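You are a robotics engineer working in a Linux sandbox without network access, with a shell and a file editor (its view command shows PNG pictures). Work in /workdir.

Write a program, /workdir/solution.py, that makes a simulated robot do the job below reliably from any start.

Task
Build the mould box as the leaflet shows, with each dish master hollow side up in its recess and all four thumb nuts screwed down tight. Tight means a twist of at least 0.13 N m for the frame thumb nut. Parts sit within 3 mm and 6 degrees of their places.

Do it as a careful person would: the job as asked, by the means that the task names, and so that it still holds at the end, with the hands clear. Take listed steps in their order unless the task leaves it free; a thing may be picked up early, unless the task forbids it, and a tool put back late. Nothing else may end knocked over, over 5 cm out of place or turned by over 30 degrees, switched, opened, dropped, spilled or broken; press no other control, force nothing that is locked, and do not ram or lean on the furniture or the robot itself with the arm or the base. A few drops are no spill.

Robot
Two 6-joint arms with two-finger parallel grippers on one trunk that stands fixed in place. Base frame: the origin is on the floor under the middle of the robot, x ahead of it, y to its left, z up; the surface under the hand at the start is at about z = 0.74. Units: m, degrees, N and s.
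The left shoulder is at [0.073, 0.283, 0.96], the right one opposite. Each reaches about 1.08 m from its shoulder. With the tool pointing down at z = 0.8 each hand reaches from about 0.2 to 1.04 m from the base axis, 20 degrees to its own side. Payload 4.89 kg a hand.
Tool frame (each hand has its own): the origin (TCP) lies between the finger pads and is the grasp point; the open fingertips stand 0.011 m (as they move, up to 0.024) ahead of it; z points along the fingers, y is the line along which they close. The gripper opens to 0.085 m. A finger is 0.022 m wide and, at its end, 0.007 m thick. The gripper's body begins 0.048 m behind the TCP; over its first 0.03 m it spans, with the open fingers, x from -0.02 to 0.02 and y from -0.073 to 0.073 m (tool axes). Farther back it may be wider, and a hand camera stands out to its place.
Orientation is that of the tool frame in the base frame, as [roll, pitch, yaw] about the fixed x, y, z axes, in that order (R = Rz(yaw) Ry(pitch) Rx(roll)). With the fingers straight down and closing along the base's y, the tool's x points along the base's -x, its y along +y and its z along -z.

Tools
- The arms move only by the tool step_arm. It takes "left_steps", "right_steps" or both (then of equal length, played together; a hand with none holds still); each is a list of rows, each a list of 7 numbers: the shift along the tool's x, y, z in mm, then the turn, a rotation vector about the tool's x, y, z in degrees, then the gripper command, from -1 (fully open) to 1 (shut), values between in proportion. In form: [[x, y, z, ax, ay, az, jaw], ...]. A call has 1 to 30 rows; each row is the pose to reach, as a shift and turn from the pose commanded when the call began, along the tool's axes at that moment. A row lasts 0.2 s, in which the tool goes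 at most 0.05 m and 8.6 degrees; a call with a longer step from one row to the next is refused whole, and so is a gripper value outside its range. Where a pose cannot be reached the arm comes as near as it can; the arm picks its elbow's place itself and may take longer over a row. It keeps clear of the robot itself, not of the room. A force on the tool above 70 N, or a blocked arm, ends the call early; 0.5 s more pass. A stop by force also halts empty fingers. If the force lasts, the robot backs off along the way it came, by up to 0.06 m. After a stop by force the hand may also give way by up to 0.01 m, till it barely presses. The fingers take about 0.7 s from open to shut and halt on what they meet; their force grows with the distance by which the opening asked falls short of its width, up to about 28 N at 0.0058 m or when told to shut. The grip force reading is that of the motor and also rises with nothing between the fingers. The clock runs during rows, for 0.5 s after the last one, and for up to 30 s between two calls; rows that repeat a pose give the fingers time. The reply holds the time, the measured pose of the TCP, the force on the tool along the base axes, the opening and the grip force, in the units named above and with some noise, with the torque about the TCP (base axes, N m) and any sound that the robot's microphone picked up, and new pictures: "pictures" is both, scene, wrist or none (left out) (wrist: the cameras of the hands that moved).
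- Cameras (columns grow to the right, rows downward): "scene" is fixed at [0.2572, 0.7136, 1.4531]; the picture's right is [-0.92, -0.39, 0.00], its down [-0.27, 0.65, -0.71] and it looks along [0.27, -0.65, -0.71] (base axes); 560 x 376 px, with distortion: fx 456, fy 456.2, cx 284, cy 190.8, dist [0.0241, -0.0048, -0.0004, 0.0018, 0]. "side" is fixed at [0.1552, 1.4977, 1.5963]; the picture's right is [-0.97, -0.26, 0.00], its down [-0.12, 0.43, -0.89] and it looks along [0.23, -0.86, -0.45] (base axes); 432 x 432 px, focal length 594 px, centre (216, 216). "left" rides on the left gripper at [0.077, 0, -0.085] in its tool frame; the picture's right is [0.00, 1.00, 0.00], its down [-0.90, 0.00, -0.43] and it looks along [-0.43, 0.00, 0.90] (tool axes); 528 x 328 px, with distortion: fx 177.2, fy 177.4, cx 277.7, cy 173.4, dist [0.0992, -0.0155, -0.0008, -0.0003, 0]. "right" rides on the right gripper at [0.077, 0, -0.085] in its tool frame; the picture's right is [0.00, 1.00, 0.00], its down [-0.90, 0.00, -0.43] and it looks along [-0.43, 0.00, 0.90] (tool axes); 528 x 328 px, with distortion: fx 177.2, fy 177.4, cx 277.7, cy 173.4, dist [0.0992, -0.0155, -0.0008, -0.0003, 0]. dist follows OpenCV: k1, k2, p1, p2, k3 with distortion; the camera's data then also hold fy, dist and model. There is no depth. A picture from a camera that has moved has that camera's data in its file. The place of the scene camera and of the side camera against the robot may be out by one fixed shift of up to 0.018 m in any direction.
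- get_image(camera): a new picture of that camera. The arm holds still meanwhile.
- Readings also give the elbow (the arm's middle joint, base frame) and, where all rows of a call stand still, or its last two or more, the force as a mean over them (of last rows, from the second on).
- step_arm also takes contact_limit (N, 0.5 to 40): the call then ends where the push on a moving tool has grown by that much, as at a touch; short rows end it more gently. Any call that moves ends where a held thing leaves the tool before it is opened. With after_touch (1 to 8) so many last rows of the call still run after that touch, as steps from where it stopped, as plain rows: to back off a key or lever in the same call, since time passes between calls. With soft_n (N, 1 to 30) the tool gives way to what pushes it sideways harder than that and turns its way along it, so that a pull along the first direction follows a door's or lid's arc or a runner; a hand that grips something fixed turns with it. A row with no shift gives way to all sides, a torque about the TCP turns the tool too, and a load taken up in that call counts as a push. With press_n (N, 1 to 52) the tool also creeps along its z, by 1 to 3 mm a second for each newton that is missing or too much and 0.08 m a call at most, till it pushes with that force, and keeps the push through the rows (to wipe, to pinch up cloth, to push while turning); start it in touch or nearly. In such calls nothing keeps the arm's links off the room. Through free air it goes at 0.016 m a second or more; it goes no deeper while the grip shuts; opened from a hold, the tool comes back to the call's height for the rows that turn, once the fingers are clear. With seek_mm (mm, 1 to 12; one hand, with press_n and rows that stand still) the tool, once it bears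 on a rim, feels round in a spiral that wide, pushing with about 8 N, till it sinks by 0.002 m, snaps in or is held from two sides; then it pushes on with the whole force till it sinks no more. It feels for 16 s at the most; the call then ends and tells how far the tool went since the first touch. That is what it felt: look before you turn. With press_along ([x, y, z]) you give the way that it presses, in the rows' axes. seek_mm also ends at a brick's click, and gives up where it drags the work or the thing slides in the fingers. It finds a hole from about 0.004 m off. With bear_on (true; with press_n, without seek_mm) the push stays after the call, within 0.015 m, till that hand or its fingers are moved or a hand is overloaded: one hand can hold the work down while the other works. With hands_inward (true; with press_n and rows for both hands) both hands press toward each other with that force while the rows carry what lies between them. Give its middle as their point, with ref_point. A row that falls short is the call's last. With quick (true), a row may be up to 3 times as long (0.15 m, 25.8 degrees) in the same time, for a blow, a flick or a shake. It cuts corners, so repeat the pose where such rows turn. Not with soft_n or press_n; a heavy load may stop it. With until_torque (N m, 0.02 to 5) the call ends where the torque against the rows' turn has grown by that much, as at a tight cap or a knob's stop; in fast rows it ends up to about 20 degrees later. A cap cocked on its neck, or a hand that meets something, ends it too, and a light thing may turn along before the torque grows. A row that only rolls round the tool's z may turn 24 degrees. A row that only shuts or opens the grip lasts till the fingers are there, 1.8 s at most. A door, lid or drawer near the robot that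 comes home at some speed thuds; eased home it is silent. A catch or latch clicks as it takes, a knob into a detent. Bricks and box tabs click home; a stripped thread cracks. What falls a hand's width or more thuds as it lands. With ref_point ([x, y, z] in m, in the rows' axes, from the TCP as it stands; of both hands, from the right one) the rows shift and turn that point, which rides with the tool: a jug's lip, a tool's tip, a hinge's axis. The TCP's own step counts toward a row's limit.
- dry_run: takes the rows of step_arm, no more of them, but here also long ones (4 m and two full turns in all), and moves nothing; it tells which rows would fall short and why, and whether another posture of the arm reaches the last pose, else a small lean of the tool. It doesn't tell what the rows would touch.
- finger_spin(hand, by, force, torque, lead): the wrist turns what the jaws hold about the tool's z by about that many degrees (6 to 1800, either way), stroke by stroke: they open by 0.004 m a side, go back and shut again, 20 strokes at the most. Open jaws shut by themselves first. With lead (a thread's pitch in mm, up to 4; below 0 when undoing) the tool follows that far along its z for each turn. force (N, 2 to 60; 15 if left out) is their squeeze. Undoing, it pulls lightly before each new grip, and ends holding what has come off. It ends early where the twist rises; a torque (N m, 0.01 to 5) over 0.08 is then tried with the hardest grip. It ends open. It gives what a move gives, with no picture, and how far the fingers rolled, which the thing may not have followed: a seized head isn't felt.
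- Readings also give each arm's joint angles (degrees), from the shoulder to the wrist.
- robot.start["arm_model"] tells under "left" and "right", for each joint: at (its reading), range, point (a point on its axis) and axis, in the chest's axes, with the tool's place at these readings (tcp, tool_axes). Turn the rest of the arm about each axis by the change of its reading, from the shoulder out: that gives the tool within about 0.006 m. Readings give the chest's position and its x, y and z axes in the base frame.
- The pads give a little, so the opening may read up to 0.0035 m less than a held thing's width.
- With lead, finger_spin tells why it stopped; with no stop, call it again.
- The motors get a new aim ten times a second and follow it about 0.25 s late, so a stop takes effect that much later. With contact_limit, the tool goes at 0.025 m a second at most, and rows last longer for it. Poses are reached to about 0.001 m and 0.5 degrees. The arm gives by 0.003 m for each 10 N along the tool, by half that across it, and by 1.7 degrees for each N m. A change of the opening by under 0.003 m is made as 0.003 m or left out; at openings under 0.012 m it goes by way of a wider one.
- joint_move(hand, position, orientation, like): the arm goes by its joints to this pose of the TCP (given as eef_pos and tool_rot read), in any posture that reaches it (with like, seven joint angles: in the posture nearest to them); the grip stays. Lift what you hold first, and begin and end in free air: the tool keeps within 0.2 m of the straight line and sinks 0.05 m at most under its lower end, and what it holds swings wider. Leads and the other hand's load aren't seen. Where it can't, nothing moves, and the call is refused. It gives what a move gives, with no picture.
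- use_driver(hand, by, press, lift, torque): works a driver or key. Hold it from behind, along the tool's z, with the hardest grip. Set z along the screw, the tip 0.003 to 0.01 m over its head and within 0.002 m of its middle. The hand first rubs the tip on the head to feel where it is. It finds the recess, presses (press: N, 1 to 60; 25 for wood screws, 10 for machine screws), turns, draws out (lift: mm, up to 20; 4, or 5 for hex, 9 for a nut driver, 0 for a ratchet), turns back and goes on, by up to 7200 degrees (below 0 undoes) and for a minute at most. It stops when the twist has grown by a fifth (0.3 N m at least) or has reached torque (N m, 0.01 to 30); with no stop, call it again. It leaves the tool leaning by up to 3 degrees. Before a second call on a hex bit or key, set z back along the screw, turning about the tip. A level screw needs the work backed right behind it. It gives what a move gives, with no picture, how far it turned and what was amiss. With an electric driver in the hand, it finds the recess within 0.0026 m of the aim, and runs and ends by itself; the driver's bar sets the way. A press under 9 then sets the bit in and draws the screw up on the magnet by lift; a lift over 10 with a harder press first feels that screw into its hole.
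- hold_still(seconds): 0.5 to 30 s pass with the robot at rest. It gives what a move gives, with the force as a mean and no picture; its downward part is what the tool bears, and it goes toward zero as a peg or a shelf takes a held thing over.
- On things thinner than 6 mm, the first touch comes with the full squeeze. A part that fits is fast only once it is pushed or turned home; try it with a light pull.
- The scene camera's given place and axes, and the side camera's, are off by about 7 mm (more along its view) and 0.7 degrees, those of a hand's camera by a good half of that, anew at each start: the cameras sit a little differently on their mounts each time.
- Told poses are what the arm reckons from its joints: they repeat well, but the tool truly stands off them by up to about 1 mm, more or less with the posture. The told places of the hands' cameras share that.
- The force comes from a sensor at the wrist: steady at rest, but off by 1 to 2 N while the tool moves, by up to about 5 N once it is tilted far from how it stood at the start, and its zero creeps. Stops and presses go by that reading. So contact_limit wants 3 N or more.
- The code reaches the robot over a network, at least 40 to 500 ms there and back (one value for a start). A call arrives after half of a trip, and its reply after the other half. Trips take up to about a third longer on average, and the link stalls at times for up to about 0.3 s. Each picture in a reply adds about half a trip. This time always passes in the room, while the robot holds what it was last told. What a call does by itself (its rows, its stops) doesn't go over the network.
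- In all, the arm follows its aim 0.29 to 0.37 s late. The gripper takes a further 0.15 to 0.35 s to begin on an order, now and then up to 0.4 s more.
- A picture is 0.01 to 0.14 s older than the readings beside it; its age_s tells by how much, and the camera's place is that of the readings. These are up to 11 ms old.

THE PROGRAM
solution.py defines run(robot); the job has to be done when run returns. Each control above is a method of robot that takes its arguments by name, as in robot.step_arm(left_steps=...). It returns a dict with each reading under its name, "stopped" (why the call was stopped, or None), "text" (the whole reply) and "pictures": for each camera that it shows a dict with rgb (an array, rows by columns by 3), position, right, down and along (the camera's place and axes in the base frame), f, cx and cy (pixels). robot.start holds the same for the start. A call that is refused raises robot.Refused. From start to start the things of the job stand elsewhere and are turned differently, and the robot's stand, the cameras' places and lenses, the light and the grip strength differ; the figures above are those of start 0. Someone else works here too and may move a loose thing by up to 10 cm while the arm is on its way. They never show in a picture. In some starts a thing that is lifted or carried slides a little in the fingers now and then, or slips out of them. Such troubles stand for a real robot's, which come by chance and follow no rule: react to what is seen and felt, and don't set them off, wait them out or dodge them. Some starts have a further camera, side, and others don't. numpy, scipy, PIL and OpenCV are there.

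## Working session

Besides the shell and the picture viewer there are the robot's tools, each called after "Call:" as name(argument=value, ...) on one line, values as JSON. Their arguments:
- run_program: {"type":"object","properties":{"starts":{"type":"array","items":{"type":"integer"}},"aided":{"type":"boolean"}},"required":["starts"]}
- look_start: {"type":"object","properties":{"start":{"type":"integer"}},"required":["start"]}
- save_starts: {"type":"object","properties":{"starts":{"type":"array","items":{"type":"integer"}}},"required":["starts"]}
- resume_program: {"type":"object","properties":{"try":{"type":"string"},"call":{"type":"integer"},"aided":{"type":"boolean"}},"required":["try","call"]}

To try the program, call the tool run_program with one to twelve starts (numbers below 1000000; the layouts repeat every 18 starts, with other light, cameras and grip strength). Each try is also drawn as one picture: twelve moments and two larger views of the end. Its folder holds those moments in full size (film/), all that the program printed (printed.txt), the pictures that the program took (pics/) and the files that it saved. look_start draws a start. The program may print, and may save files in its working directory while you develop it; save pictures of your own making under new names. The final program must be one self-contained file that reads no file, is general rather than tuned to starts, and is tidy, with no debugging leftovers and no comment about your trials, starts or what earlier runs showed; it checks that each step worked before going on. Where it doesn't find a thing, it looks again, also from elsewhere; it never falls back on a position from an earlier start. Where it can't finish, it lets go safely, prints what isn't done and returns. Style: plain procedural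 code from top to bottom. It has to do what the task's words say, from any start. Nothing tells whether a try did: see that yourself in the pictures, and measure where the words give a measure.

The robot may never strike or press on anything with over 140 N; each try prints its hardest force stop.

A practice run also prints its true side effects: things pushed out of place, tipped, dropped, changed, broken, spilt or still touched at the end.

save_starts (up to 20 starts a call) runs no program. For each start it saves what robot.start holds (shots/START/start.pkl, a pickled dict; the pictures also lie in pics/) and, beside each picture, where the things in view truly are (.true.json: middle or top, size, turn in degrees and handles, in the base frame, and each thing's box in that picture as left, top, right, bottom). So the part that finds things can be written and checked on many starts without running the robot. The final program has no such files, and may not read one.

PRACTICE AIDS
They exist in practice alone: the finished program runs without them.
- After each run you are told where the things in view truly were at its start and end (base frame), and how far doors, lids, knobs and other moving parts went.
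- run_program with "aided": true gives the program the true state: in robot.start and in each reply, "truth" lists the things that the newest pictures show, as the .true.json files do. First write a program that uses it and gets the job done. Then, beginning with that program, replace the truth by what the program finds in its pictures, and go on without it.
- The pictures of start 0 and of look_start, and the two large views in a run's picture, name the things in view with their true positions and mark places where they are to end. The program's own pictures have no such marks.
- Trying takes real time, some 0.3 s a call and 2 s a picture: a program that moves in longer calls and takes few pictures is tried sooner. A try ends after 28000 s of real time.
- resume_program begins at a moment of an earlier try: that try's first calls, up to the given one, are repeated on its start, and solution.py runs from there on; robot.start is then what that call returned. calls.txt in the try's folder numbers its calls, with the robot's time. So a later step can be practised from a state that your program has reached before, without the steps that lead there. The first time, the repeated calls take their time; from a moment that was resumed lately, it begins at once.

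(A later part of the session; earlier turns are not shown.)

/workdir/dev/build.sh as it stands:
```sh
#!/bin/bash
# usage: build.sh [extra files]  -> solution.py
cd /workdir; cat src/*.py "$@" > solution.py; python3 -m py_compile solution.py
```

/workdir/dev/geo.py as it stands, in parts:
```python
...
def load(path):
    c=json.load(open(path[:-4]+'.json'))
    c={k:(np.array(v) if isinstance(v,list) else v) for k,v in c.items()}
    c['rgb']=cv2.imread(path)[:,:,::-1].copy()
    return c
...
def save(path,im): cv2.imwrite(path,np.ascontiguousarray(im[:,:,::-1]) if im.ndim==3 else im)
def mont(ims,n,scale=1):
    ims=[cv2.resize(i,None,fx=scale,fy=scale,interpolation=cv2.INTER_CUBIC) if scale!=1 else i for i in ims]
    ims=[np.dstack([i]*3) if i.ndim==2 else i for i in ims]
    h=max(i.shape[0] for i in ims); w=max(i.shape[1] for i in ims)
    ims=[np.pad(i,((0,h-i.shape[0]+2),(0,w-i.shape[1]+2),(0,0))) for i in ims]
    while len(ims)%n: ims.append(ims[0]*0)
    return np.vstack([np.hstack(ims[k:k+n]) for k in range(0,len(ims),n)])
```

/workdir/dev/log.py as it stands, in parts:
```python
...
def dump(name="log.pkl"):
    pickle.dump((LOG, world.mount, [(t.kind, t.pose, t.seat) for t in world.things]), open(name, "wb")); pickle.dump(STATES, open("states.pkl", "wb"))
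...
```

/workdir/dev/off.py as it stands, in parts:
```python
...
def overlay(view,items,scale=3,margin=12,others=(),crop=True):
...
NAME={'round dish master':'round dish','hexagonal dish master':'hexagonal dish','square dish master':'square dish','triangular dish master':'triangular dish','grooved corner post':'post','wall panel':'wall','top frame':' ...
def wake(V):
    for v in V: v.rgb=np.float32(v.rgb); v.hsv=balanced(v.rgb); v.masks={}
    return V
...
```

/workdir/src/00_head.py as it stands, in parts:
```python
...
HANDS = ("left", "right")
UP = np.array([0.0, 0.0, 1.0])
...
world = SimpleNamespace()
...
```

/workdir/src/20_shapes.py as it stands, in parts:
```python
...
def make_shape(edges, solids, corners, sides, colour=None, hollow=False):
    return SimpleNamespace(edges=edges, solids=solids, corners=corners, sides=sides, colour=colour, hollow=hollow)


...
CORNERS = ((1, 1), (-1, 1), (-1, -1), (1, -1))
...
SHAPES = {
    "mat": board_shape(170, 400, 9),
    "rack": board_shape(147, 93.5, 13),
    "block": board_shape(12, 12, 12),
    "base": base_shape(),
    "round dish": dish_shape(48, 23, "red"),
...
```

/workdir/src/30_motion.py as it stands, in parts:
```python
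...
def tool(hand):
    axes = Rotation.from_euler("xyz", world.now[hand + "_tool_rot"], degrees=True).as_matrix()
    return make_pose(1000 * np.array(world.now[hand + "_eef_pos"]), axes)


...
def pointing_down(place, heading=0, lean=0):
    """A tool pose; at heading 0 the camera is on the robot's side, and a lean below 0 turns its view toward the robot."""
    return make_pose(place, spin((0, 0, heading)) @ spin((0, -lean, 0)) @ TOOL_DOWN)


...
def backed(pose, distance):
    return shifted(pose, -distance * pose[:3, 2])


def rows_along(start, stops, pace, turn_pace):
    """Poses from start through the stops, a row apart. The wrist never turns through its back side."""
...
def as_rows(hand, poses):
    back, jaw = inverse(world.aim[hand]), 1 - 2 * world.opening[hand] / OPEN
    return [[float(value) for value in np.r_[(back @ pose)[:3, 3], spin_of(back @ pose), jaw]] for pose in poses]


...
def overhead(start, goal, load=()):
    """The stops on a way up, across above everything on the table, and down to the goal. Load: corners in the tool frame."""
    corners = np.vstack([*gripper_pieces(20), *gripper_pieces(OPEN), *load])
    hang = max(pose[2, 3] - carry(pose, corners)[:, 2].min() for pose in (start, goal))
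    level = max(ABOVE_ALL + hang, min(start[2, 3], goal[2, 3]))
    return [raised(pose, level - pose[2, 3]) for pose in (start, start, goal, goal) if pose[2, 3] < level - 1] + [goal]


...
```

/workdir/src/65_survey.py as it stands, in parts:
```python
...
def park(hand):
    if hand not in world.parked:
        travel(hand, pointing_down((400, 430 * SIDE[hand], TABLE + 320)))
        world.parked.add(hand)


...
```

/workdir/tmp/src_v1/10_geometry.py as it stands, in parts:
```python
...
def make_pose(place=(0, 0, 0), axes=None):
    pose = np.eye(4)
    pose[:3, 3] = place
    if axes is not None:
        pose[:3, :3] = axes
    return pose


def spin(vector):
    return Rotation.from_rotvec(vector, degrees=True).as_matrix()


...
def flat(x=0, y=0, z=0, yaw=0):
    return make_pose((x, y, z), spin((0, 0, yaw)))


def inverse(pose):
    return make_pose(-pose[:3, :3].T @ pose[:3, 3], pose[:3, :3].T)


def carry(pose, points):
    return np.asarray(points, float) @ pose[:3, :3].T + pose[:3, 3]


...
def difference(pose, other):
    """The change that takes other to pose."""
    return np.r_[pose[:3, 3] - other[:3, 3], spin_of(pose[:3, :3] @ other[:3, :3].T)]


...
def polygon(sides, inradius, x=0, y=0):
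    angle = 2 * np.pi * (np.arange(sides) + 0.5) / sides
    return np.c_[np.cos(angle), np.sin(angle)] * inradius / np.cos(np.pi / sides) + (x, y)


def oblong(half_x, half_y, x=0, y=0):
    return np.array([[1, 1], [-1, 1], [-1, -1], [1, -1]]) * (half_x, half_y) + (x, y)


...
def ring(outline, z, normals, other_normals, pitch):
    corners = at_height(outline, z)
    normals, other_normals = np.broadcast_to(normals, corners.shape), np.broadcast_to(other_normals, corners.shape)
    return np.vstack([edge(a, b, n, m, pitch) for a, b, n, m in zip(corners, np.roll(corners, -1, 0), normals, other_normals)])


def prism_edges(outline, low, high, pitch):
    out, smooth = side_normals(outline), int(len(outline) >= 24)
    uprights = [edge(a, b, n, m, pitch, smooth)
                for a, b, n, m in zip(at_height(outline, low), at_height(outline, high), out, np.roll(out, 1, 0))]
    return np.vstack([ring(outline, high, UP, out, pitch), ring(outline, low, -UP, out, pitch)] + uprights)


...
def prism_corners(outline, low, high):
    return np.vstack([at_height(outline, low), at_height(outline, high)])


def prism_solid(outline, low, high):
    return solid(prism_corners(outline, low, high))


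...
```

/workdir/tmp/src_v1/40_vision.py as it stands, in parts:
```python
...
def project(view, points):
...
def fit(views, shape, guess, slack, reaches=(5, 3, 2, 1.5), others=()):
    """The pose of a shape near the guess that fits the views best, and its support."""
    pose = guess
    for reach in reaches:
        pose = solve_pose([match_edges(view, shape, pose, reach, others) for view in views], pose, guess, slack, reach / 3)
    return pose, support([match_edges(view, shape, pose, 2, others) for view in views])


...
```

```bash
cd /workdir; cut -c1-190 runs/012_start3/notes.txt | head -130
```

```text
   73 #51 STEP round dish
  101 #58   refit round dish view 25 [467.9 333.2 760.7] tilt 0 moved [ 0.3  0.3 -0.4] 0.91
  110 #64 plan round dish left cost 4 open 62 width 46.3 heading -11 lean 0 -> heading -0 [713.2  91.7 777.2]
  114 #66   hold 26 [-0.2 -0.2  0.   0.  -0.  -0. ] 0.88 slid [-0.9 -0.2  0.7  0.  -0.8 -0. ] 0.90
  114 #66     base [ 0.4 -0.5 -0.1  0.   0.   0.1] 0.76
  116 #68   hold 27 [-0.2 -0.2  0.   0.  -0.  -0. ] 0.89 slid [-0.7 -0.2  0.6  0.  -0.7 -0. ] 0.91
  116 #68     base [ 0.4 -0.3  0.  -0.  -0.  -0. ] 0.75
  120 #71   insert 3.27 [-0.7 -0.1  0.5] w 46.3
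  122 #73   push [0.2 0.3 0. ] [ 0.4 -0.3 -0.5] w 46.3
  123 #75   hold 28 [-0.2 -0.2  0.   0.  -0.   0. ] 0.89 slid [-0.7 -0.2  0.6  0.  -0.7  0. ] 0.91
  123 #75     base [ 0.5 -0.2 -0.1 -0.   0.   0. ] 0.74
  127 #78   insert 4.35 [-0.6 -0.8  0. ] w 46.3
  129 #80   push [-0.7 -0.4  0. ] [-1.1 -1.4  2.4] w 46.3
  130 #82   hold 29 [-0.2 -0.2  0.   0.  -0.   0. ] 0.88 slid [-0.8 -0.2  0.6  0.  -0.9  0. ] 0.91
  130 #82     base [ 0.3 -0.4  0.1 -0.  -0.  -0. ] 0.74
  134 #85   insert 3.32 [-1.  -1.8 -0.3] w 46.3
  135 #87   push [-1.9 -0.7  0. ] [-1.9 -1.6  2.6] w 46.3
  138 #89   insert 0.32 [ 0.5 -0.7  0.3] w 46.3
  144 #94   placed [-0.2 -0.5  0.6 -0.2  0.  -0.1] 0.91 [-0.3 -0.4 -0.7] w 85.3
  144 #94 STEP hexagonal dish
  152 #100   refit hexagonal dish view 32 [ 566.9 -102.6  760.6] tilt 0 moved [-0.6  0.1  0. ] 0.92
  162 #106 plan hexagonal dish left cost 14 open 60 width 44.0 heading -42 lean 0 -> heading -0 [712.8  11.7 777.4]
  165 #108   hold 33 [ 0.2 -0.3  0.  -0.  -0.  -0. ] 0.87 slid [-0.7 -0.3  1.1 -0.  -1.2 -0. ] 0.91
  165 #108     base [ 0.3 -0.1  0.2  0.   0.  -0.1] 0.75
  167 #110   hold 34 [ 0.2 -0.3  0.  -0.  -0.  -0. ] 0.87 slid [-0.7 -0.2  1.1 -0.  -1.  -0.1] 0.90
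  167 #110     base [ 0.2 -0.2  0.1  0.   0.  -0.2] 0.72
  171 #113   insert 0.12 [-0.3  0.2  0.9] w 44.0
  177 #118   placed [-0.1 -0.9  0.8 -0.4 -0.2  0.2] 0.92 [-0.1 -0.5 -0.4] w 85.3
  177 #118 STEP square dish
  186 #124   refit square dish view 37 [510.8 446.1 760.6] tilt 0 moved [ 0.6  0.4 -0.6] 0.86
  194 #130 plan square dish left cost 5 open 56 width 40.0 heading 31 lean 0 -> heading -0 [633.2  92.  777.1]
  199 #132   hold 38 [-0.3 -0.2  0.   0.  -0.   0. ] 0.82 slid [-1.4 -0.2  1.1  0.  -1.3 -0. ] 0.84
  199 #132     base [ 0.7  0.1  0.1 -0.  -0.  -0. ] 0.77
  201 #134   hold 39 [-0.2 -0.3  0.   0.  -0.  -0. ] 0.79 slid [-1.8 -0.2  1.7  0.  -1.4 -0.1] 0.85
  201 #134     base [ 0.6 -0.1  0.1  0.   0.   0.1] 0.70
  205 #137   insert 0.44 [-0.3 -0.9  0.3] w 40.0
  210 #142   placed [-0.9 -0.4  0.2 -0.  -0.1  0.1] 0.86 [ 0.7 -1.  -0.2] w 85.3
  210 #142 STEP triangular dish
  219 #148   refit triangular dish view 42 [503.5  99.1 760.7] tilt 0 moved [ 0.1  0.1 -0.3] 0.88
  228 #154 plan triangular dish left cost 7 open 58 width 42.0 heading -57 lean 0 -> heading -0 [630.8   5.5 777.2]
  232 #156   hold 43 [ 0.4 -0.2  0.   0.  -0.  -0. ] 0.80 slid [-0.5 -0.3  0.6  0.  -1.9 -0.1] 0.85
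  232 #156     base [ 0.2  0.1  0.1  0.  -0.   0. ] 0.74
  234 #158   hold 44 [ 0.4 -0.2  0.   0.  -0.  -0. ] 0.81 slid [-0.4 -0.4  0.5  0.  -1.6 -0.1] 0.86
  234 #158     base [ 0.4 -0.1  0.2  0.   0.  -0.1] 0.70
  237 #161   insert 2.50 [-0.7 -1.7 -0.8] w 42.0
  239 #163   push [-0.2 -0.3  0. ] [-0.6 -1.1 -0.2] w 42.0
  240 #165   hold 45 [ 0.4 -0.2  0.   0.  -0.  -0. ] 0.81 slid [-0.6 -0.3  0.8  0.  -1.7 -0.1] 0.85
  240 #165     base [ 0.3 -0.3  0.2  0.   0.  -0.1] 0.71
  244 #168   insert 3.82 [-0.6 -1.2 -0.5] w 42.0
  246 #170   push [-0.8 -0.9  0. ] [-1.2 -1.7  1.6] w 42.0
  248 #172   insert 2.82 [-1.4 -1.1 -0.5] w 42.0
  250 #174   push [-2.2 -1.9 -0. ] [-2.6 -2.7 -0.5] w 42.0
  252 #176   insert 0.22 [-0.1 -0.7  0.5] w 42.0
  258 #181   placed [ 0.3 -0.  -0.  -0.8  0.3  0.2] 0.82 [-0.3 -0.9 -0.9] w 85.3
  258 #181 STEP orange divider
  266 #187   refit orange divider view 48 [ 489.6 -232.   772.4] tilt 0 moved [ 0.1 -0.9 -0. ] 0.91
  274 #193 plan orange divider left cost 21 open 22 width 6.0 heading 90 lean 1 -> heading 90 [673.   51.9 787.2]
  278 #195   hold 49 [ 0.2 -0.3 -0.  -0.   0.  -0.1] 0.87 slid [ 1.  -0.2  0.2 -0.   2.1 -0.1] 0.91
  278 #195     base [ 1.  -0.5  0.1  0.   0.   0.1] 0.77
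  280 #197   hold 50 [ 0.2 -0.3 -0.  -0.   0.  -0.1] 0.86 slid [ 1.1 -0.2  0.1 -0.   2.2 -0.1] 0.92
  280 #197     base [ 0.8 -0.1  0.1  0.   0.   0.1] 0.75
  284 #200   insert 0.17 [ 0.6 -0.9  0.7] w 6.0
  291 #205   placed [-0.3 -0.3  0.1  0.1  0.1 -0.3] 0.93 [-0.2 -1.  -0.8] w 85.3
  291 #205 STEP teal divider
  301 #212   refit teal divider view 53 [ 541.2 -231.8  772.5] tilt 0 moved [-0.3 -0.3  0. ] 0.80
  309 #218 plan teal divider right cost 11 open 22 width 6.0 heading 90 lean 0 -> heading -0 [673.   51.9 787.2]
  314 #220   hold 54 [-0.7  0.3  0.   0.  -0.   0.1] 0.82 slid [-0.9  0.3  4.3  0.   0.4  0.1] 0.84
  314 #220     base [ 0.6 -0.1  0.1 -0.   0.  -0.1] 0.80
  316 #222   hold 55 [-0.3  0.3  0.   0.  -0.   0.1] 0.83 slid [-0.5  0.3  4.3  0.   0.9  0.1] 0.84
  316 #222     base [ 0.6  0.1  0.2  0.   0.  -0.1] 0.76
  322 #225   insert -0.03 [-0.4 -1.   0.4] w 6.0
  328 #230   placed [-0.3 -0.5  0.2 -0.  -0.   0.1] 0.91 [-0.3 -0.6 -1.7] w 85.3
  328 #230 STEP post
  336 #236   refit post view 58 [ 452.  -123.3  776.2] tilt 0 moved [-0.4  0.4  0.1] 0.74
  343 #242 plan post right cost 3 open 42 width 26.0 heading -37 lean 0 -> heading -0 [587.6 -32.8 793.2]
  346 #244   hold 59 [-0.7  0.1  0.   0.  -0.  -0. ] 0.57 SLID [-10.8   0.4   9.2   0.   -4.8   0. ] 0.68
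  346 #244     base [ 0.5  0.3  0.   0.   0.  -0.1] 0.75
  348 #246   hold 60 [-0.2  0.1  0.   0.  -0.   0. ] 0.67 slid [-4.9  0.1  2.5  0.  -7.3  0. ] 0.75
  348 #246     base [ 0.9  0.8  0.   0.   0.  -0.1] 0.71
  354 #249   insert 39.44 [-2.6  0.1 -1.1] w 26.0
  356 #251   push [-5.3 -1.   0. ] [-5.  -0.9  0.9] w 26.0
  358 #253   insert 30.54 [-1.6  0.6 -1.8] w 26.0
  360 #255   push [-3.   0.4  0. ] [-2.7  0.5  0.1] w 26.0
  363 #257   insert 24.54 [-1.3  0.  -0.8] w 26.0
  365 #259   push [-4.8 -0.3  0. ] [-4.5 -0.2  0.3] w 26.0
  368 #261   insert 10.54 [ 0.3  0.1 -0.9] w 26.0
  369 #263   push [-4.2 -0.5  0. ] [-3.9 -0.4  0.4] w 26.0
  372 #265   insert 3.44 [-0.2 -0.7 -1. ] w 26.0
  374 #267   push [-4.4 -1.1  0. ] [-4.1 -1.   0.2] w 26.0
  378 #270   hold 61 [-0.2  0.2  0.   0.   0.   0. ] 0.72 slid [-5.5  0.2  6.   0.  -0.5  0. ] 0.74
  378 #270     base [ 0.8  0.8  0.1  0.   0.  -0. ] 0.72
  383 #273   insert 45.52 [-1.   0.2 -1. ] w 26.0
  385 #275   push [-3.8  0.4  0. ] [-3.6 -0.2  0.1] w 26.0
  388 #277   insert 28.82 [-2.6  0.4 -0.4] w 26.0
  390 #279   push [-3.9  0.4  0. ] [-3.7 -0.2  0.4] w 26.0
  392 #281   insert 21.52 [-3.7 -0.7 -1. ] w 26.0
  394 #283   push [-5. -1.  0.] [-4.8 -1.6  0.4] w 26.0
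  397 #285   insert 14.22 [-2.7 -0.4 -2.4] w 26.0
  399 #287   push [-5.8 -0.2  0. ] [-5.6 -0.8 -0.4] w 26.0
  401 #289   insert 10.62 [ 0.4 -0.6 -1.1] w 26.0
  403 #291   push [-2.6 -0.2  0. ] [-2.4 -0.8  0. ] w 26.0
  406 #294   hold 62 [ 0.   0.1  0.   0.  -0.   0. ] 0.67 slid [-6.7  0.2  5.   0.  -6.7  0. ] 0.74
  406 #294     base [ 1.   0.7  0.1  0.   0.  -0. ] 0.72
  412 #297   insert 39.84 [-1.1 -0.4 -0.5] w 26.0
  414 #299   push [-3.7 -0.8  0. ] [-4.1 -1.6  1.1] w 26.0
  416 #301   insert 29.84 [-2.6  0.  -0.9] w 26.0
  418 #303   push [-5.3 -0.1  0. ] [-5.7 -0.9  1. ] w 26.0
  421 #305   insert 22.54 [-0.6 -0.8 -1.4] w 26.0
  423 #307   push [-3.  0.  0.] [-3.4 -0.8  0.9] w 26.0
  425 #309   insert 11.04 [ 0.1 -0.7 -0.4] w 26.0
  427 #311   push [-3.6 -1.1  0. ] [-4.  -1.9  1.5] w 26.0
  430 #313   insert -4.46 [-0.6 -1.2  0.6] w 26.0
  436 #318   placed [-0.2 -1.3  0.2 -0.  -0.2 -0.5] 0.49 [-0.6 -0.5 -1.3] w 85.3
  436 #318 STEP post
  444 #324   refit post view 65 [455.3  31.4 776.1] tilt 0 moved [ 0.4  0.9 -0.1] 0.66
  452 #330 plan post right cost 5 open 42 width 26.0 heading -21 lean 0 -> heading -0 [588.3 137.2 793. ]
  455 #332   hold 66 [-0.8  0.1  0.   0.  -0.  -0. ] 0.54 SLID [-11.1   0.4  10.3  -0.   -2.9   0. ] 0.69
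  455 #332     base [ 1.4 -0.4  0.1 -0.   0.  -0.1] 0.64
  457 #334   hold 67 [ 0. -0.  0.  0. -0. -0.] 0.66 slid [-7.5 -0.1  5.7 -0.  -7.2 -0. ] 0.74
  457 #334     base [ 1.3  0.   0.1 -0.   0.  -0.1] 0.61
  463 #337   insert 28.26 [-1.8  0.5 -1.7] w 26.0
  465 #339   push [-3.2  0.6 -0. ] [-3.2  0.6 -0.3] w 26.0
  468 #341   insert 17.66 [-2.8 -0.1 -1.2] w 26.0
  470 #343   push [-4.4 -0.7  0. ] [-4.4 -0.7  0.3] w 26.0
  472 #345   insert 10.46 [-0.3 -0.5 -0.9] w 26.0
  474 #347   push [ 0.1  0.3 -0. ] [ 0.1  0.3 -0.7] w 26.0
  477 #349   hold 68 [ 0.1  0.   0.  -0.  -0.  -0. ] 0.68 slid [-5.4  0.   5.4 -0.  -2.1 -0. ] 0.73
  477 #349     base [ 1.4  0.   0.1 -0.   0.   0.1] 0.61
  481 #352   insert 58.28 [-0.8 -0.7 -0.9] w 26.0
  483 #354   push [-0.3  0.  -0. ] [-0.3 -0.9 -0.6] w 26.0
```

```bash
cd /workdir && cat > tmp/b.py <<'E'
exec(open('dev/off.py').read())
V,world.mount,TH=pickle.load(open('runs/012_start3/log.pkl','rb')); world.doubt={h:2.0 for h in HANDS}
ims=[]
for i in (59,66):
    v=wake([V[i]])[0]
    u=(project(v,(v.tool@v.held)[:3,3])*6).astype(int)
    for P in (None,v.held,v.slid):
        im=overlay(v,[(SHAPES[v.kind],v.tool@P)] if P is not None else [],6,crop=False); ims.append(im[u[1]-330:u[1]+220,u[0]-220:u[0]+220])
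save('tmp/a.png',mont(ims,3))
E
python3 tmp/b.py; grep -h "refit\|TROUBLE\|STEP" runs/012_start6/notes.txt | head; grep -c . runs/012_start*/notes.txt; grep -h "SLID\|TROUBLE\|stop" runs/012_start0/notes.txt runs/012_start17/notes.txt | cut -c1-170
```

```text
   72 #51 STEP round dish
   72 #101 TROUBLE the round dish cannot be gripped where it lies
   72 #101 STEP round dish
   72 #151 TROUBLE the round dish cannot be gripped where it lies
   72 #151 STEP round dish
   72 #201 TROUBLE the round dish cannot be gripped where it lies
   72 #201 STEP round dish
   72 #251 TROUBLE the round dish cannot be gripped where it lies
   72 #251 STEP round dish
   72 #301 TROUBLE the round dish cannot be gripped where it lies
runs/012_start0/notes.txt:256
runs/012_start17/notes.txt:230
runs/012_start3/notes.txt:195
runs/012_start6/notes.txt:14
  112 #66   hold 26 [ 0.3 -0.   0.   0.  -0.   0. ] 0.70 SLID [-1.3 -0.1  2.2  0.  -0.9  0. ] 0.82
  241 #165   hold 44 [ 1.2  0.1  0.  -0.  -0.   0. ] 0.47 SLID [-0.3  0.1  9.8 -0.  -3.3  0.2] 0.79
  388 #274   hold 63 [-0.2 -0.1  0.   0.  -0.  -0. ] 0.62 SLID [-9.6 -0.5  8.6 -0.  -4.1 -0. ] 0.74
  481 #352   hold 71 [-0.2  0.   0.  -0.  -0.   0. ] 0.64 SLID [-10.7  -0.4   8.4   0.   -8.5   0. ] 0.76
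  538 #403   hold 76 [ 0.1 -0.   0.   0.  -0.  -0. ] 0.68 SLID [-2.6 -0.1  3.   0.  -0.3  0. ] 0.76
  587 #441   hold 80 [-0.1 -0.2  0.  -0.  -0.  -0. ] 0.65 SLID [-8.8 -0.3  6.8  0.  -6.9 -0. ] 0.74
  686 #533   hold 86 [ 1.2 -0.   0.   0.  -0.  -0. ] 0.66 SLID [ 1.2 -0.1  7.3  0.  10.8 -0. ] 0.75
  754 #593 TROUBLE the post does not go in
  121 #57 TROUBLE the round dish is not where it was
  645 #369   hold 89 [-0.1 -0.3  0.   0.  -0.  -0. ] 0.58 SLID [-8.5 -0.   5.7  0.  -5.8 -0. ] 0.69
 1055 #647 TROUBLE the post does not go in
```

View /workdir/tmp/a.png

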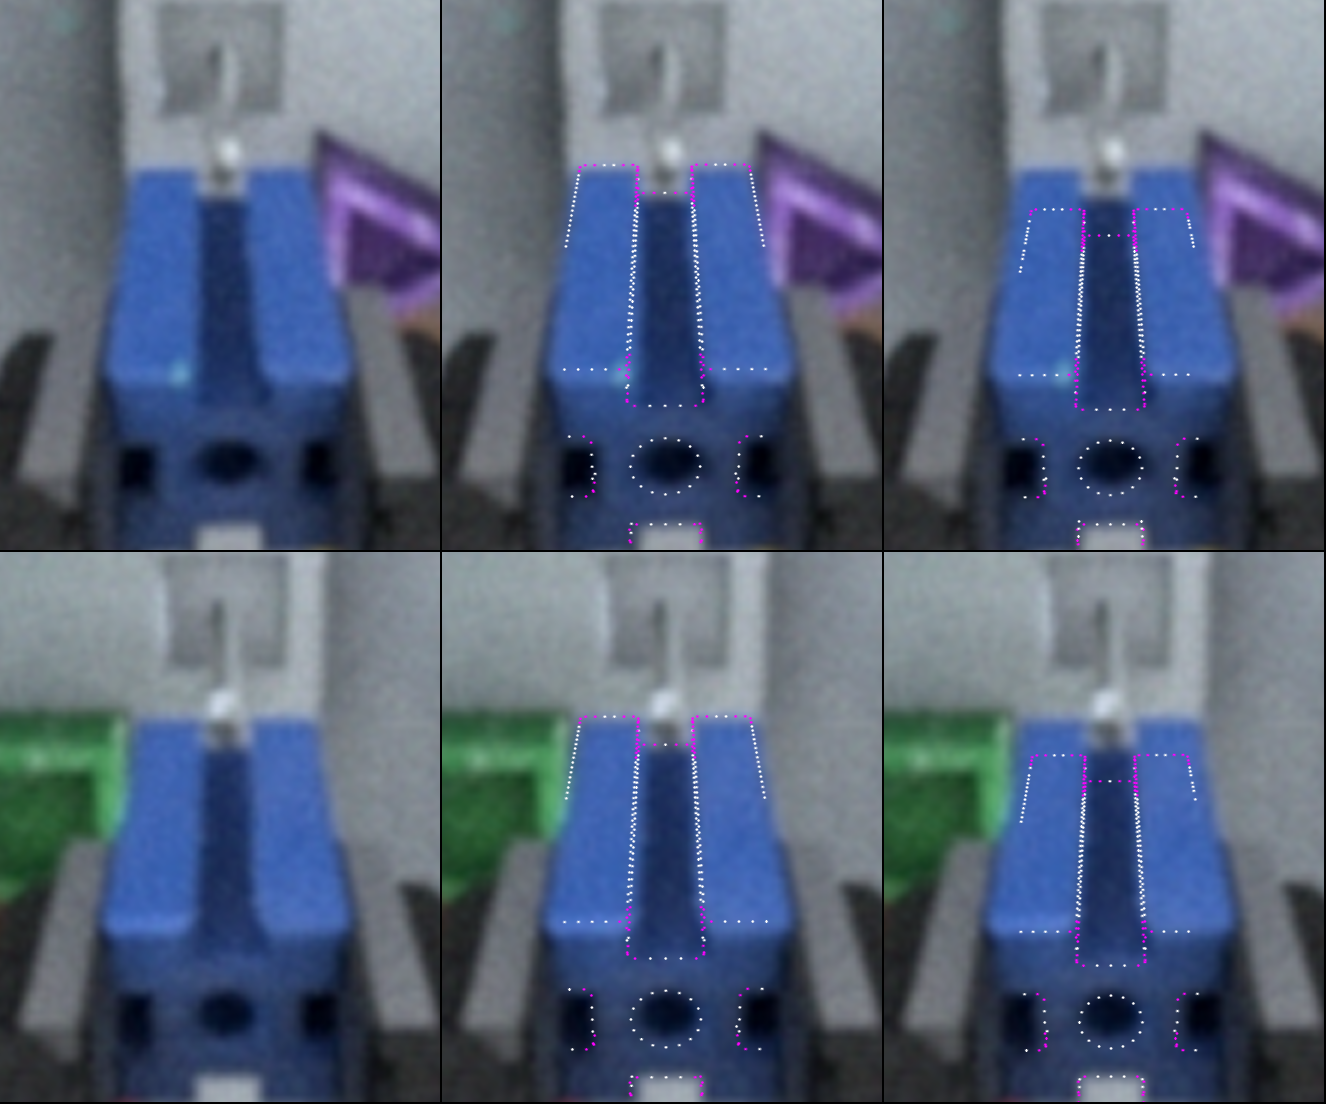

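```bash
cd /workdir && cat > dev/bias.py <<'E'
exec(open('dev/off.py').read())
for run in sys.argv[1:]:
  V,world.mount,TH=pickle.load(open(run+'/log.pkl','rb')); last=None; print(run)
  for i,v in enumerate(V):
    if not hasattr(v,'held'): last=None; continue
    sh=SHAPES[v.kind]; mid=(sh.corners.max(0)+sh.corners.min(0))/2
    c=carry(v.tool@v.gripped,mid)
    T=[t for t in v.truth if NAME.get(t['name'])==v.kind]
    if not T: continue
    t=min(T,key=lambda t:np.linalg.norm(1000*np.array(t['centre'])-c))
    p=carry(inverse(v.tool),1000*np.array(t['centre']))
    if last is None: print(i,v.hand[0],v.kind[:6].ljust(6),'truth-gripped',p-carry(v.gripped,mid),'truth-held',p-carry(v.held,mid),'tilt',t['tilt'])
    elif np.linalg.norm(p-last)>1.8: print(i,'   changed',p-last,'tilt',t['tilt'])
    last=p
E
python3 dev/bias.py runs/012_start0 runs/012_start3 runs/012_start17; grep -v "hold\|base" runs/012_start17/notes.txt | head -60 | cut -c1-150
```

```text
runs/012_start0
26 l round  truth-gripped [0.7 0.1 0.9] truth-held [0.4 0.2 0.9] tilt 0
31 r hexago truth-gripped [ 0.7  0.4 -0.9] truth-held [ 0.4  0.6 -0.9] tilt 0
39 l square truth-gripped [-0.5  0.7  0. ] truth-held [-0.   0.7 -0. ] tilt 0
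44 l triang truth-gripped [-11.6   0.8   9.2] truth-held [-12.8   0.7   9.2] tilt 5
49 r orange truth-gripped [-0.6  1.  -0.5] truth-held [-0.4  1.2 -0.5] tilt 0
55 r teal d truth-gripped [0.6 0.2 0.5] truth-held [0.9 0.5 0.5] tilt 1
63 r post   truth-gripped [0.7 0.6 0. ] truth-held [ 0.9  0.7 -0. ] tilt 1
71 r post   truth-gripped [ 1.1  0.4 -0.3] truth-held [ 1.3  0.4 -0.3] tilt 1
80 r post   truth-gripped [ 1.1  0.9 -0.6] truth-held [ 1.2  1.  -0.6] tilt 0
81    changed [-0.2 -0.4  3. ] tilt 6
runs/012_start3
26 l round  truth-gripped [-0.1 -0.3 -0.5] truth-held [ 0.1 -0.1 -0.5] tilt 0
33 l hexago truth-gripped [-0.1  0.2 -0.4] truth-held [-0.3  0.5 -0.4] tilt 0
38 l square truth-gripped [-0.1 -0.1 -0.6] truth-held [ 0.2  0.1 -0.6] tilt 0
43 l triang truth-gripped [ 5.8  9.8 -0.1] truth-held [ 5.4 10.  -0.1] tilt 0
49 l orange truth-gripped [-0.1  0.  -0.3] truth-held [-0.2  0.3 -0.3] tilt 0
54 r teal d truth-gripped [ 0.4  0.3 -0.2] truth-held [ 1.1 -0.1 -0.2] tilt 0
59 r post   truth-gripped [-0.6 -0.5  0.2] truth-held [ 0.1 -0.7  0.2] tilt 1
66 r post   truth-gripped [-0.8 -0.1  0. ] truth-held [-0.  -0.2  0. ] tilt 1
73 l post   truth-gripped [ 0.7 -0.6 -0.5] truth-held [ 0.8 -0.5 -0.5] tilt 0
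runs/012_start17
52 r round  truth-gripped [-1.4 -0.4 -0.2] truth-held [-1.9  0.4 -0.2] tilt 2
59 r hexago truth-gripped [-0.3 -0.1 -0.3] truth-held [-0.9  0.7 -0.3] tilt 2
64 l square truth-gripped [-0.9 -0.3 -0.4] truth-held [ 0.3 -0.6 -0.4] tilt 1
67 l square truth-gripped [-0.2 -0.2 -0.7] truth-held [-0.4 -0.6 -0.7] tilt 2
72 r triang truth-gripped [-6.4 10.5 -1. ] truth-held [-6.3 11.  -1. ] tilt 2
77 l orange truth-gripped [-0.6 -0.2 -0.4] truth-held [-0.4 -0.5 -0.4] tilt 2
83 l teal d truth-gripped [-0.5  0.5 -0.4] truth-held [-0.5  0.2 -0.4] tilt 2
88 l post   truth-gripped [ 0.1  0.6 -0.9] truth-held [ 0.1  0.5 -0.9] tilt 2
   94 #51 STEP round dish
  121 #57   refit round dish view 25 [333.5 280.9 635.9] tilt 67 moved [  14.5  -74.9 -125. ] 0.21
  121 #57 TROUBLE the round dish is not where it was
  121 #57 STEP round dish
  228 #113   refit round dish view 51 [307.4 296.3 760.4] tilt 0 moved [-0.5 -0.2 -0.9] 0.90
  240 #119 plan round dish right cost 9 open 62 width 46.0 heading 33 lean 0 -> heading -4 [554.4  61.  772.6]
  252 #126   insert 2.76 [ 0.9  1.1 -0.1] w 46.0
  255 #128   push [-0.2 -0.1 -0. ] [ 0.3  0.3 -0.3] w 46.0
  262 #133   insert 3.40 [-0.6  0.2  0.3] w 46.0
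  265 #135   push [-1.1 -0.8  0. ] [-0.6 -0.3  3. ] w 46.0
  268 #137   insert 2.90 [-0.4  0.  -0.1] w 46.0
  270 #139   push [ 0.  -0.5  0. ] [0.5 0.  0.2] w 46.0
  277 #144   insert 3.57 [0.8 0.1 0.6] w 46.0
  280 #146   push [-1.1 -1.   0. ] [-0.9 -0.5  2.6] w 46.0
  282 #148   insert 3.17 [-0.1 -0.2  1.5] w 46.0
  285 #150   push [ 0.4 -3.1  0. ] [ 0.6 -2.6  0.2] w 46.0
  288 #152   insert 0.27 [0.4 0.6 1. ] w 46.0
  296 #157   placed [ 0.   0.1  0.1 -0.2 -0.3 -0.3] 0.89 [ 0.4  0.9 -0.4] w 84.8
  296 #157 STEP hexagonal dish
  307 #163   refit hexagonal dish view 58 [255.  -72.2 760.8] tilt 0 moved [-0.3 -1.1 -0.8] 0.85
  318 #169 plan hexagonal dish right cost 9 open 60 width 44.0 heading -6 lean 0 -> heading 26 [474.7  66.9 775.8]
  331 #176   insert 0.32 [1.4 0.7 1.6] w 44.0
  339 #181   placed [ 0.4  0.1  0.8  0.2 -0.7  1. ] 0.84 [-0.3  0.8  0. ] w 84.8
  339 #181 STEP square dish
  363 #205     left hand out of reach, approached as far as the arm can row 6 (row 6: the arm would meet the robot's body; short by 0.043 m and 0.0 de
  367 #208   refit square dish view 63 [228.  462.4 757. ] tilt 16 moved [ 0.1  0.9 -0.1] 0.78
  380 #215 relay square dish left cost 129 open 56 width 40.0 heading -10 lean 29 -> heading -0 [290.    7.9 761. ]
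  395 #221 STEP square dish
  407 #227   refit square dish view 66 [289.    8.3 760.7] tilt 0 moved [-0.5  0.   0.2] 0.91
  419 #233 plan square dish left cost 7 open 56 width 40.0 heading 0 lean 0 -> heading -4 [560.3 140.8 772.4]
  432 #240   insert 0.52 [0.9 0.5 0.9] w 40.0
  439 #245   placed [ 0.8 -0.3  0.1  0.1  0.1  0.3] 0.83 [0.2 0.3 0.4] w 84.8
  439 #245 STEP triangular dish
  454 #252   refit triangular dish view 71 [306.  228.2 759.7] tilt 0 moved [-0.6 -0.9 -1.6] 0.88
  466 #258 plan triangular dish right cost 13 open 58 width 42.0 heading -47 lean 0 -> heading -34 [474.2 149.1 775.8]
  478 #265   insert -0.43 [1.1 0.6 1.3] w 42.0
  486 #270   placed [ 1.   0.4 -0.  -0.1  0.1  0.3] 0.83 [ 0.9  0.7 -0.4] w 85.3
  486 #270 STEP orange divider
  502 #277   refit orange divider view 76 [ 292.1 -216.1  772.9] tilt 0 moved [ 0.9 -0.1 -0. ] 0.89
  512 #283 plan orange divider left cost 10 open 22 width 6.0 heading -90 lean 0 -> heading -4 [517.9 103.8 784.1]
  526 #290   insert 4.43 [0.1 0.  0.7] w 6.0
  528 #292   push [-0.9  0.4 -0. ] [0.1 0.2 0.2] w 6.0
  535 #297   insert 4.91 [0.8 0.1 0.2] w 6.0
  538 #299   push [-1.4  0.3  0. ] [-0.3  0.2  2.5] w 6.0
  541 #301   insert 0.61 [ 1.  -0.1  1.4] w 6.0
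  549 #306   placed [-0.1 -0.1  0.2 -0.1  0.1  0.1] 0.93 [ 0.4 -0.3  0.4] w 84.8
  549 #306 STEP teal divider
  560 #312   refit teal divider view 82 [ 343.9 -215.7  773. ] tilt 0 moved [ 0.7 -0.3 -0. ] 0.93
  570 #318 plan teal divider left cost 24 open 22 width 6.0 heading -89 lean 1 -> heading 86 [517.9 103.8 784.1]
  589 #326   insert 0.65 [ 0.3 -0.7  1.5] w 6.0
  597 #331   placed [-0.1  0.1  0.7 -0.1 -0.   0.1] 0.89 [ 0.6 -0.2  0.4] w 85.3
  597 #331 STEP post
  625 #355   refit post view 87 [252.5 255.7 776. ] tilt 0 moved [ 0.   0.6 -0.3] 0.73
  638 #365 plan post left cost 46 open 42 width 26.0 heading -38 lean 15 -> heading -4 [427.2  25.3 793.6]
  652 #372   insert 52.86 [-2.8 -0.5  2.6] w 26.0
  654 #374   push [-4.4 -0.4  0. ] [-3.9 -0.2  2.9] w 26.0
  657 #376   insert 48.26 [ 0.2 -0.4  1.7] w 26.0
  660 #378   push [-3.  -0.5  0. ] [-2.5 -0.3  2.1] w 26.0
  663 #380   insert 42.76 [-2.  -1.   1.2] w 26.0
  666 #382   push [-3.5 -0.8  0. ] [-3.  -0.6  2.9] w 26.0
```

```bash
cd /workdir && cat > tmp/x.py <<'E'
import pickle
def run(robot):
    wake(robot)
    park("right"); park("left"); hand="left"
    R=[]
    def test(hand,pose):
        rows=as_rows(hand,rows_along(world.aim[hand],overhead(world.aim[hand],backed(pose,70))+[pose],400,60))
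        return robot.dry_run(**{hand+"_steps":rows[:30]})["text"]
    for x,y in ((230,440),(230,300),(230,200),(230,40),(270,440),(230,560)):
        away=np.degrees(np.arctan2(y-420,x-60))
        for lean,dirs in ((0,(0,)),(15,(0,60,-60,180)),(30,(0,45,-45,90,-90)),(45,(0,45,-45))):
            for d in dirs:
                for heading in (-90,0,90):
                    ax=spin((0,0,away+d))@(0,lean,0)
                    pose=make_pose((x,y,765),spin(ax)@pointing_down((0,0,0),heading)[:3,:3])
                    R.append((hand,x,y,lean,d,heading,test(hand,pose)))
    for x,y in ((230,440),(230,300)):
        for lean in (0,15,30):
            pose=make_pose((x,y,765),spin((lean,0,0))@pointing_down((0,0,0),60)[:3,:3])
            R.append(("right",x,y,lean,0,60,test("right",pose)))
    pickle.dump((R,robot.start["arm_model"]),open("r.pkl","wb"))
E
dev/build.sh tmp/x.py
```

```text
(no output)
```

Call:
run_program(starts=[6])

```text
start 6: the program ran to its end; ended at 20 s after 242 calls; force stops 0; side effects: none; picture: runs/013_start6/film.png
truly, at the start (base frame, m): mould box base middle [0.491, 0.053, 0.792], turned -176.0 degrees; round dish master middle [0.237, 0.446, 0.757], turned -152.0 degrees; hexagonal dish master middle [0.31, 0.177, 0.761], turned -75.0 degrees; square dish master middle [0.316, 0.245, 0.761], turned 61.0 degrees; triangular dish master middle [0.238, 0.212, 0.757], turned -4.0 degrees; orange divider middle [0.298, -0.228, 0.773], turned -90.0 degrees; teal divider middle [0.35, -0.228, 0.773], turned -90.0 degrees; grooved corner post middle [0.329, 0.118, 0.776], turned -113.0 degrees; grooved corner post middle [0.481, -0.118, 0.776], turned -85.0 degrees; grooved corner post middle [0.229, -0.256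, 0.753], turned -176.0 degrees; grooved corner post middle [0.233, 0.037, 0.767], turned 10.0 degrees; wall panel middle [0.402, -0.228, 0.775], turned -90.0 degrees; wall panel middle [0.454, -0.227, 0.775], turned -90.0 degrees; wall panel middle [0.506, -0.227, 0.775], turned -90.0 degrees; wall panel middle [0.558, -0.226, 0.775], turned -90.0 degrees; top frame middle [0.483, 0.328, 0.765], turned -90.0 degrees
truly, at the end (base frame, m): mould box base middle [0.491, 0.053, 0.792], turned -176.0 degrees; round dish master middle [0.237, 0.446, 0.757], turned -152.0 degrees; hexagonal dish master middle [0.31, 0.177, 0.761], turned -75.0 degrees; square dish master middle [0.316, 0.245, 0.761], turned 61.0 degrees; triangular dish master middle [0.238, 0.212, 0.757], turned -4.0 degrees; orange divider middle [0.298, -0.228, 0.773], turned -90.0 degrees; teal divider middle [0.35, -0.228, 0.773], turned -90.0 degrees; grooved corner post middle [0.329, 0.118, 0.776], turned -113.0 degrees; grooved corner post middle [0.481, -0.118, 0.776], turned -85.0 degrees; grooved corner post middle [0.229, -0.256, 0.753], turned -176.0 degrees; grooved corner post middle [0.233, 0.037, 0.767], turned 10.0 degrees; wall panel middle [0.402, -0.228, 0.775], turned -90.0 degrees; wall panel middle [0.454, -0.227, 0.775], turned -90.0 degrees; wall panel middle [0.506, -0.227, 0.775], turned -90.0 degrees; wall panel middle [0.558, -0.226, 0.775], turned -90.0 degrees; top frame middle [0.483, 0.328, 0.765], turned -90.0 degrees
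```

```bash
cd /workdir && python3 - <<'E'
import pickle,re,collections
R,AM=pickle.load(open('runs/013_start6/r.pkl','rb'))
print(AM['left'])
T=collections.OrderedDict()
for h,x,y,lean,d,hd,t in R:
    c='.' if 'fall short' not in t else ('B' if 'body' in t else 'O' if 'other' in t.split('another')[0] else 'S' if 'itself' in t else '?')
    T.setdefault((h,x,y),collections.OrderedDict()).setdefault((lean,d),'')
    T[h,x,y][lean,d]+=c
for k,v in T.items(): print(k,' '.join(f'{a}/{b}:{c}' for (a,b),c in v.items()))
seen=set()
for r in R:
    k=re.sub(r'[\d.]+','#',r[-1])[:140]
    if k not in seen: seen.add(k); print(r[:6],r[-1][:420])
E
```

```text
{'at': [-4.67, 4.09, 0.0, 104.58, 108.77, 89.89, -4.84], 'range': [[-170.0, 170.0], [-95.0, 112.0], [0.0, 0.0], [2.0, 164.0], [-66.0, 273.0], [-170.0, 170.0], [-175.0, 175.0]], 'point': [[0.06, 0.42, 0.0], [0.0712, 0.2825, 0.0], [0.0712, 0.2825, 0.0], [0.0908, 0.4155, 0.4239], [0.4609, 0.4457, 0.2984], [0.4713, 0.3192, 0.2984], [0.5711, 0.3271, 0.1986]], 'axis': [[0.0, 0.0, -1.0], [-0.0814, 0.9967, 0.0], [0.0, 0.0, 0.0], [-0.0814, 0.9967, 0.0], [0.0814, -0.9967, 0.0], [0.9967, 0.0814, 0.0018], [-0.0019, 0.0017, 1.0]], 'slides': [False, False, False, False, False, False, False], 'tcp': [0.5714, 0.3269, 0.0566], 'tool_axes': [[-1.0, 0.003, -0.0019], [0.003, 1.0, -0.0017], [0.0019, -0.0017, -1.0]]}
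('left', 230, 440) 0/0:BBB 15/0:BBB 15/60:BBB 15/-60:BBB 15/180:BBB 30/0:... 30/45:... 30/-45:BBB 30/90:BBB 30/-90:BBB 45/0:... 45/45:... 45/-45:...
('left', 230, 300) 0/0:BBB 15/0:... 15/60:BBB 15/-60:BBB 15/180:BBB 30/0:... 30/45:... 30/-45:B.B 30/90:BBB 30/-90:BBB 45/0:... 45/45:... 45/-45:B.B
('left', 230, 200) 0/0:B.B 15/0:... 15/60:... 15/-60:B.B 15/180:BBB 30/0:... 30/45:... 30/-45:B.B 30/90:... 30/-90:BBB 45/0:... 45/45:... 45/-45:B.B
('left', 230, 40) 0/0:B.B 15/0:... 15/60:... 15/-60:B.B 15/180:B.B 30/0:... 30/45:... 30/-45:B.B 30/90:... 30/-90:BBB 45/0:... 45/45:... 45/-45:OOO
('left', 270, 440) 0/0:BBB 15/0:... 15/60:BBB 15/-60:BBB 15/180:BBB 30/0:... 30/45:... 30/-45:... 30/90:BBB 30/-90:BBB 45/0:... 45/45:... 45/-45:...
('left', 230, 560) 0/0:BBB 15/0:... 15/60:BBB 15/-60:BBB 15/180:BBB 30/0:... 30/45:... 30/-45:... 30/90:BBB 30/-90:BBB 45/0:... 45/45:... 45/-45:...
('right', 230, 440) 0/0:O 15/0:O 30/0:O
('right', 230, 300) 0/0:O 15/0:O 30/0:O
('left', 230, 440, 0, 0, -90) left hand would fall short: row 2, 3, 4, 5 (row 2: the arm would meet the robot's body; short by 0.052 m and 19.0 degrees; no clear posture reaches the last pose from here; it does with the tool turned by [0.0, 15.0, 0.0] degrees about the base axes)
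('left', 230, 440, 15, 0, -90) left hand would fall short: row 5 (row 5: the arm would meet the robot's body; short by 0.047 m and 0.0 degrees; another posture of the arm reaches the last pose)
('left', 230, 440, 15, 60, -90) left hand would fall short: row 4, 5 (row 4: the arm would meet the robot's body; short by 0.051 m and 0.0 degrees; another posture of the arm reaches the last pose)
('left', 230, 440, 15, 60, 0) left hand would fall short: row 1, 2, 3, 4 (row 1: the arm would meet the robot's body; short by 0.028 m and 2.0 degrees; another posture of the arm reaches the last pose)
('left', 230, 440, 30, 0, -90) every row is in reach
('left', 230, 440, 30, -45, -90) left hand would fall short: row 6 (row 6: the arm would meet the robot's body; short by 0.006 m and 0.0 degrees; no clear posture reaches the last pose from here; it does with the tool turned by [1.0, 14.0, 5.0] degrees about the base axes)
('left', 230, 440, 30, -90, -90) left hand would fall short: row 5, 6 (row 5: the arm would meet the robot's body; short by 0.042 m and 0.0 degrees; no clear posture reaches the last pose from here; it does with the tool turned by [-10.0, 9.0, 6.0] degrees about the base axes)
('left', 230, 40, 45, -45, -90) left hand would fall short: row 5, 6 (row 5: the arm would meet the other arm; short by 0.058 m and 0.0 degrees; no clear posture reaches the last pose from here; it does with the tool turned by [-3.0, 22.0, 20.0] degrees about the base axes)
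('right', 230, 440, 0, 0, 60) right hand would fall short: row 3, 4, 5, 6 (row 3: the arm would meet the other arm; short by 0.194 m and 12.0 degrees; no clear posture reaches the last pose from here; it does with the tool turned by [15.0, 26.0, 0.0] degrees about the base axes)
('right', 230, 300, 30, 0, 60) right hand would fall short: row 2, 3, 4, 5 (row 2: the arm would meet the other arm; short by 0.05 m and 4.0 degrees; another posture of the arm reaches the last pose)
```

```bash
cd /workdir
cat > tmp/b.py <<'E'
exec(open('dev/off.py').read())
# per-edge mean offsets (mm) of in-hand and pick views, to check the models
from scipy.optimize import minimize
def post(a,g,d,b,h):
    side = np.array([[a, -g], [d, -g], [d, g], [a, g], [a, a]])
    outline = np.vstack([side @ spin((0, 0, turn))[:2, :2].T for turn in (0, 90, 180, 270)])
    bore = polygon(16, b)
    edges = np.vstack([prism_edges(outline, -h, h, 1.5), ring(bore, h, UP, UP, 1.5), ring(bore, -h, -UP, -UP, 1.5)])
    bars = [oblong(d-.1, d-.1)] + [oblong((a-g)/2, (a-g)/2, (a+g)/2 * x, (a+g)/2 * y) for x, y in CORNERS]
    return make_shape(edges, [prism_solid(bar, -h, h) for bar in bars], prism_corners(oblong(13, 13), -27, 27), 4, "blue")
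data=[]
for run in ('009_start4','012_start0','012_start3','012_start17'):
    V,M,TH=pickle.load(open(f'runs/{run}/log.pkl','rb')); last=None
    for i,v in enumerate(V):
        if getattr(v,'kind',None)=='post' and last!='post': data.append((M,wake([V[i-2],V[i-1]]),wake([v])[0]))
        last=getattr(v,'kind',None)
print(len(data)); world.doubt={h:2.0 for h in HANDS}
for par in [(12.8,4.1,8.1,3.85,27),(12.8,3.6,8.1,3.4,27),(12.8,3.3,8.1,3.4,27),(12.8,3.6,7.5,3.4,27),(12.8,3.6,8.6,3.4,27),(12.8,3.6,8.1,3.0,27),(12.8,3.6,8.1,3.8,27),(13.0,3.6,8.1,3.4,27),(12.5,3.6,8.1,3.4,27),(12.8,3.6,8.1,3.4,26.5)]:
    sh=post(*par); out=[]
    for M,vs,v in data:
        world.mount=M; g=getattr(v,'gripped',v.held)
        P,b=fit([SimpleNamespace(**{**vars(v),'tool':np.eye(4)})],sh,g,(1.5,.4,.05,.05,.05,.2),(4,3,2,1.5))
        L,bl=fit([SimpleNamespace(**{**vars(v),'tool':np.eye(4)})],sh,P,(3,.4,3,.2,6,.3),(3,2,1.5))
        t=min([t for t in vs[1].truth if 'post' in t['name']],key=lambda t:np.linalg.norm(np.array(t['centre'][:2])*1000-vs[1].tool[:2,3]))
        Q,bq=fit(vs,sh,flat(*(1000*np.array(t['centre'])),t['yaw']),(3,3,.3,.2,.2,8),(3,2,1.5))
        out.append(np.r_[b,bl,bq,difference(P,g)[0],difference(L,P)[[0,2,4]]])
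    print(par,np.round(np.mean(out,0),2).tolist())
E
python3 tmp/b.py
```

```text
11
(12.8, 4.1, 8.1, 3.85, 27) [0.63, 0.64, 0.76, -0.14, -0.88, 1.08, 0.37]
(12.8, 3.6, 8.1, 3.4, 27) [0.81, 0.82, 0.83, 0.05, -0.26, 0.14, -0.4]
(12.8, 3.3, 8.1, 3.4, 27) [0.83, 0.85, 0.84, 0.12, 0.21, -0.55, -0.55]
(12.8, 3.6, 7.5, 3.4, 27) [0.79, 0.8, 0.82, 0.11, -0.09, -0.09, -0.41]
(12.8, 3.6, 8.6, 3.4, 27) [0.79, 0.81, 0.82, 0.09, -0.49, 0.42, -0.35]
(12.8, 3.6, 8.1, 3.0, 27) [0.81, 0.83, 0.83, 0.05, -0.13, -0.07, -0.5]
(12.8, 3.6, 8.1, 3.8, 27) [0.8, 0.81, 0.83, -0.05, -0.27, 0.23, -0.23]
(13.0, 3.6, 8.1, 3.4, 27) [0.82, 0.84, 0.84, -0.06, -0.84, 1.06, -0.22]
(12.5, 3.6, 8.1, 3.4, 27) [0.78, 0.8, 0.79, 0.04, 0.52, -0.88, -0.34]
(12.8, 3.6, 8.1, 3.4, 26.5) [0.82, 0.83, 0.83, -0.27, 0.23, -0.34, -0.02]
```

```bash
cd /workdir && cat > tmp/b.py <<'E'
exec(open('dev/off.py').read())
V,world.mount,TH=pickle.load(open('runs/012_start3/log.pkl','rb')); world.doubt={h:2.0 for h in HANDS}
ims=[]
for i in (27,34,39,44,50,55):
    v=wake([V[i]])[0]
    u=(project(v,(v.tool@v.held)[:3,3])*4).astype(int)
    im=overlay(v,[(SHAPES[v.kind],v.tool@v.held)],4,crop=False); ims.append(im[u[1]-280:u[1]+220,u[0]-220:u[0]+220] if i<50 else cv2.resize(im[100:1100,u[0]-440:u[0]+440],None,fx=.5,fy=.5,interpolation=cv2.INTER_AREA))
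save('tmp/a.png',mont(ims,3))
E
python3 tmp/b.py
```

```text
(no output)
```

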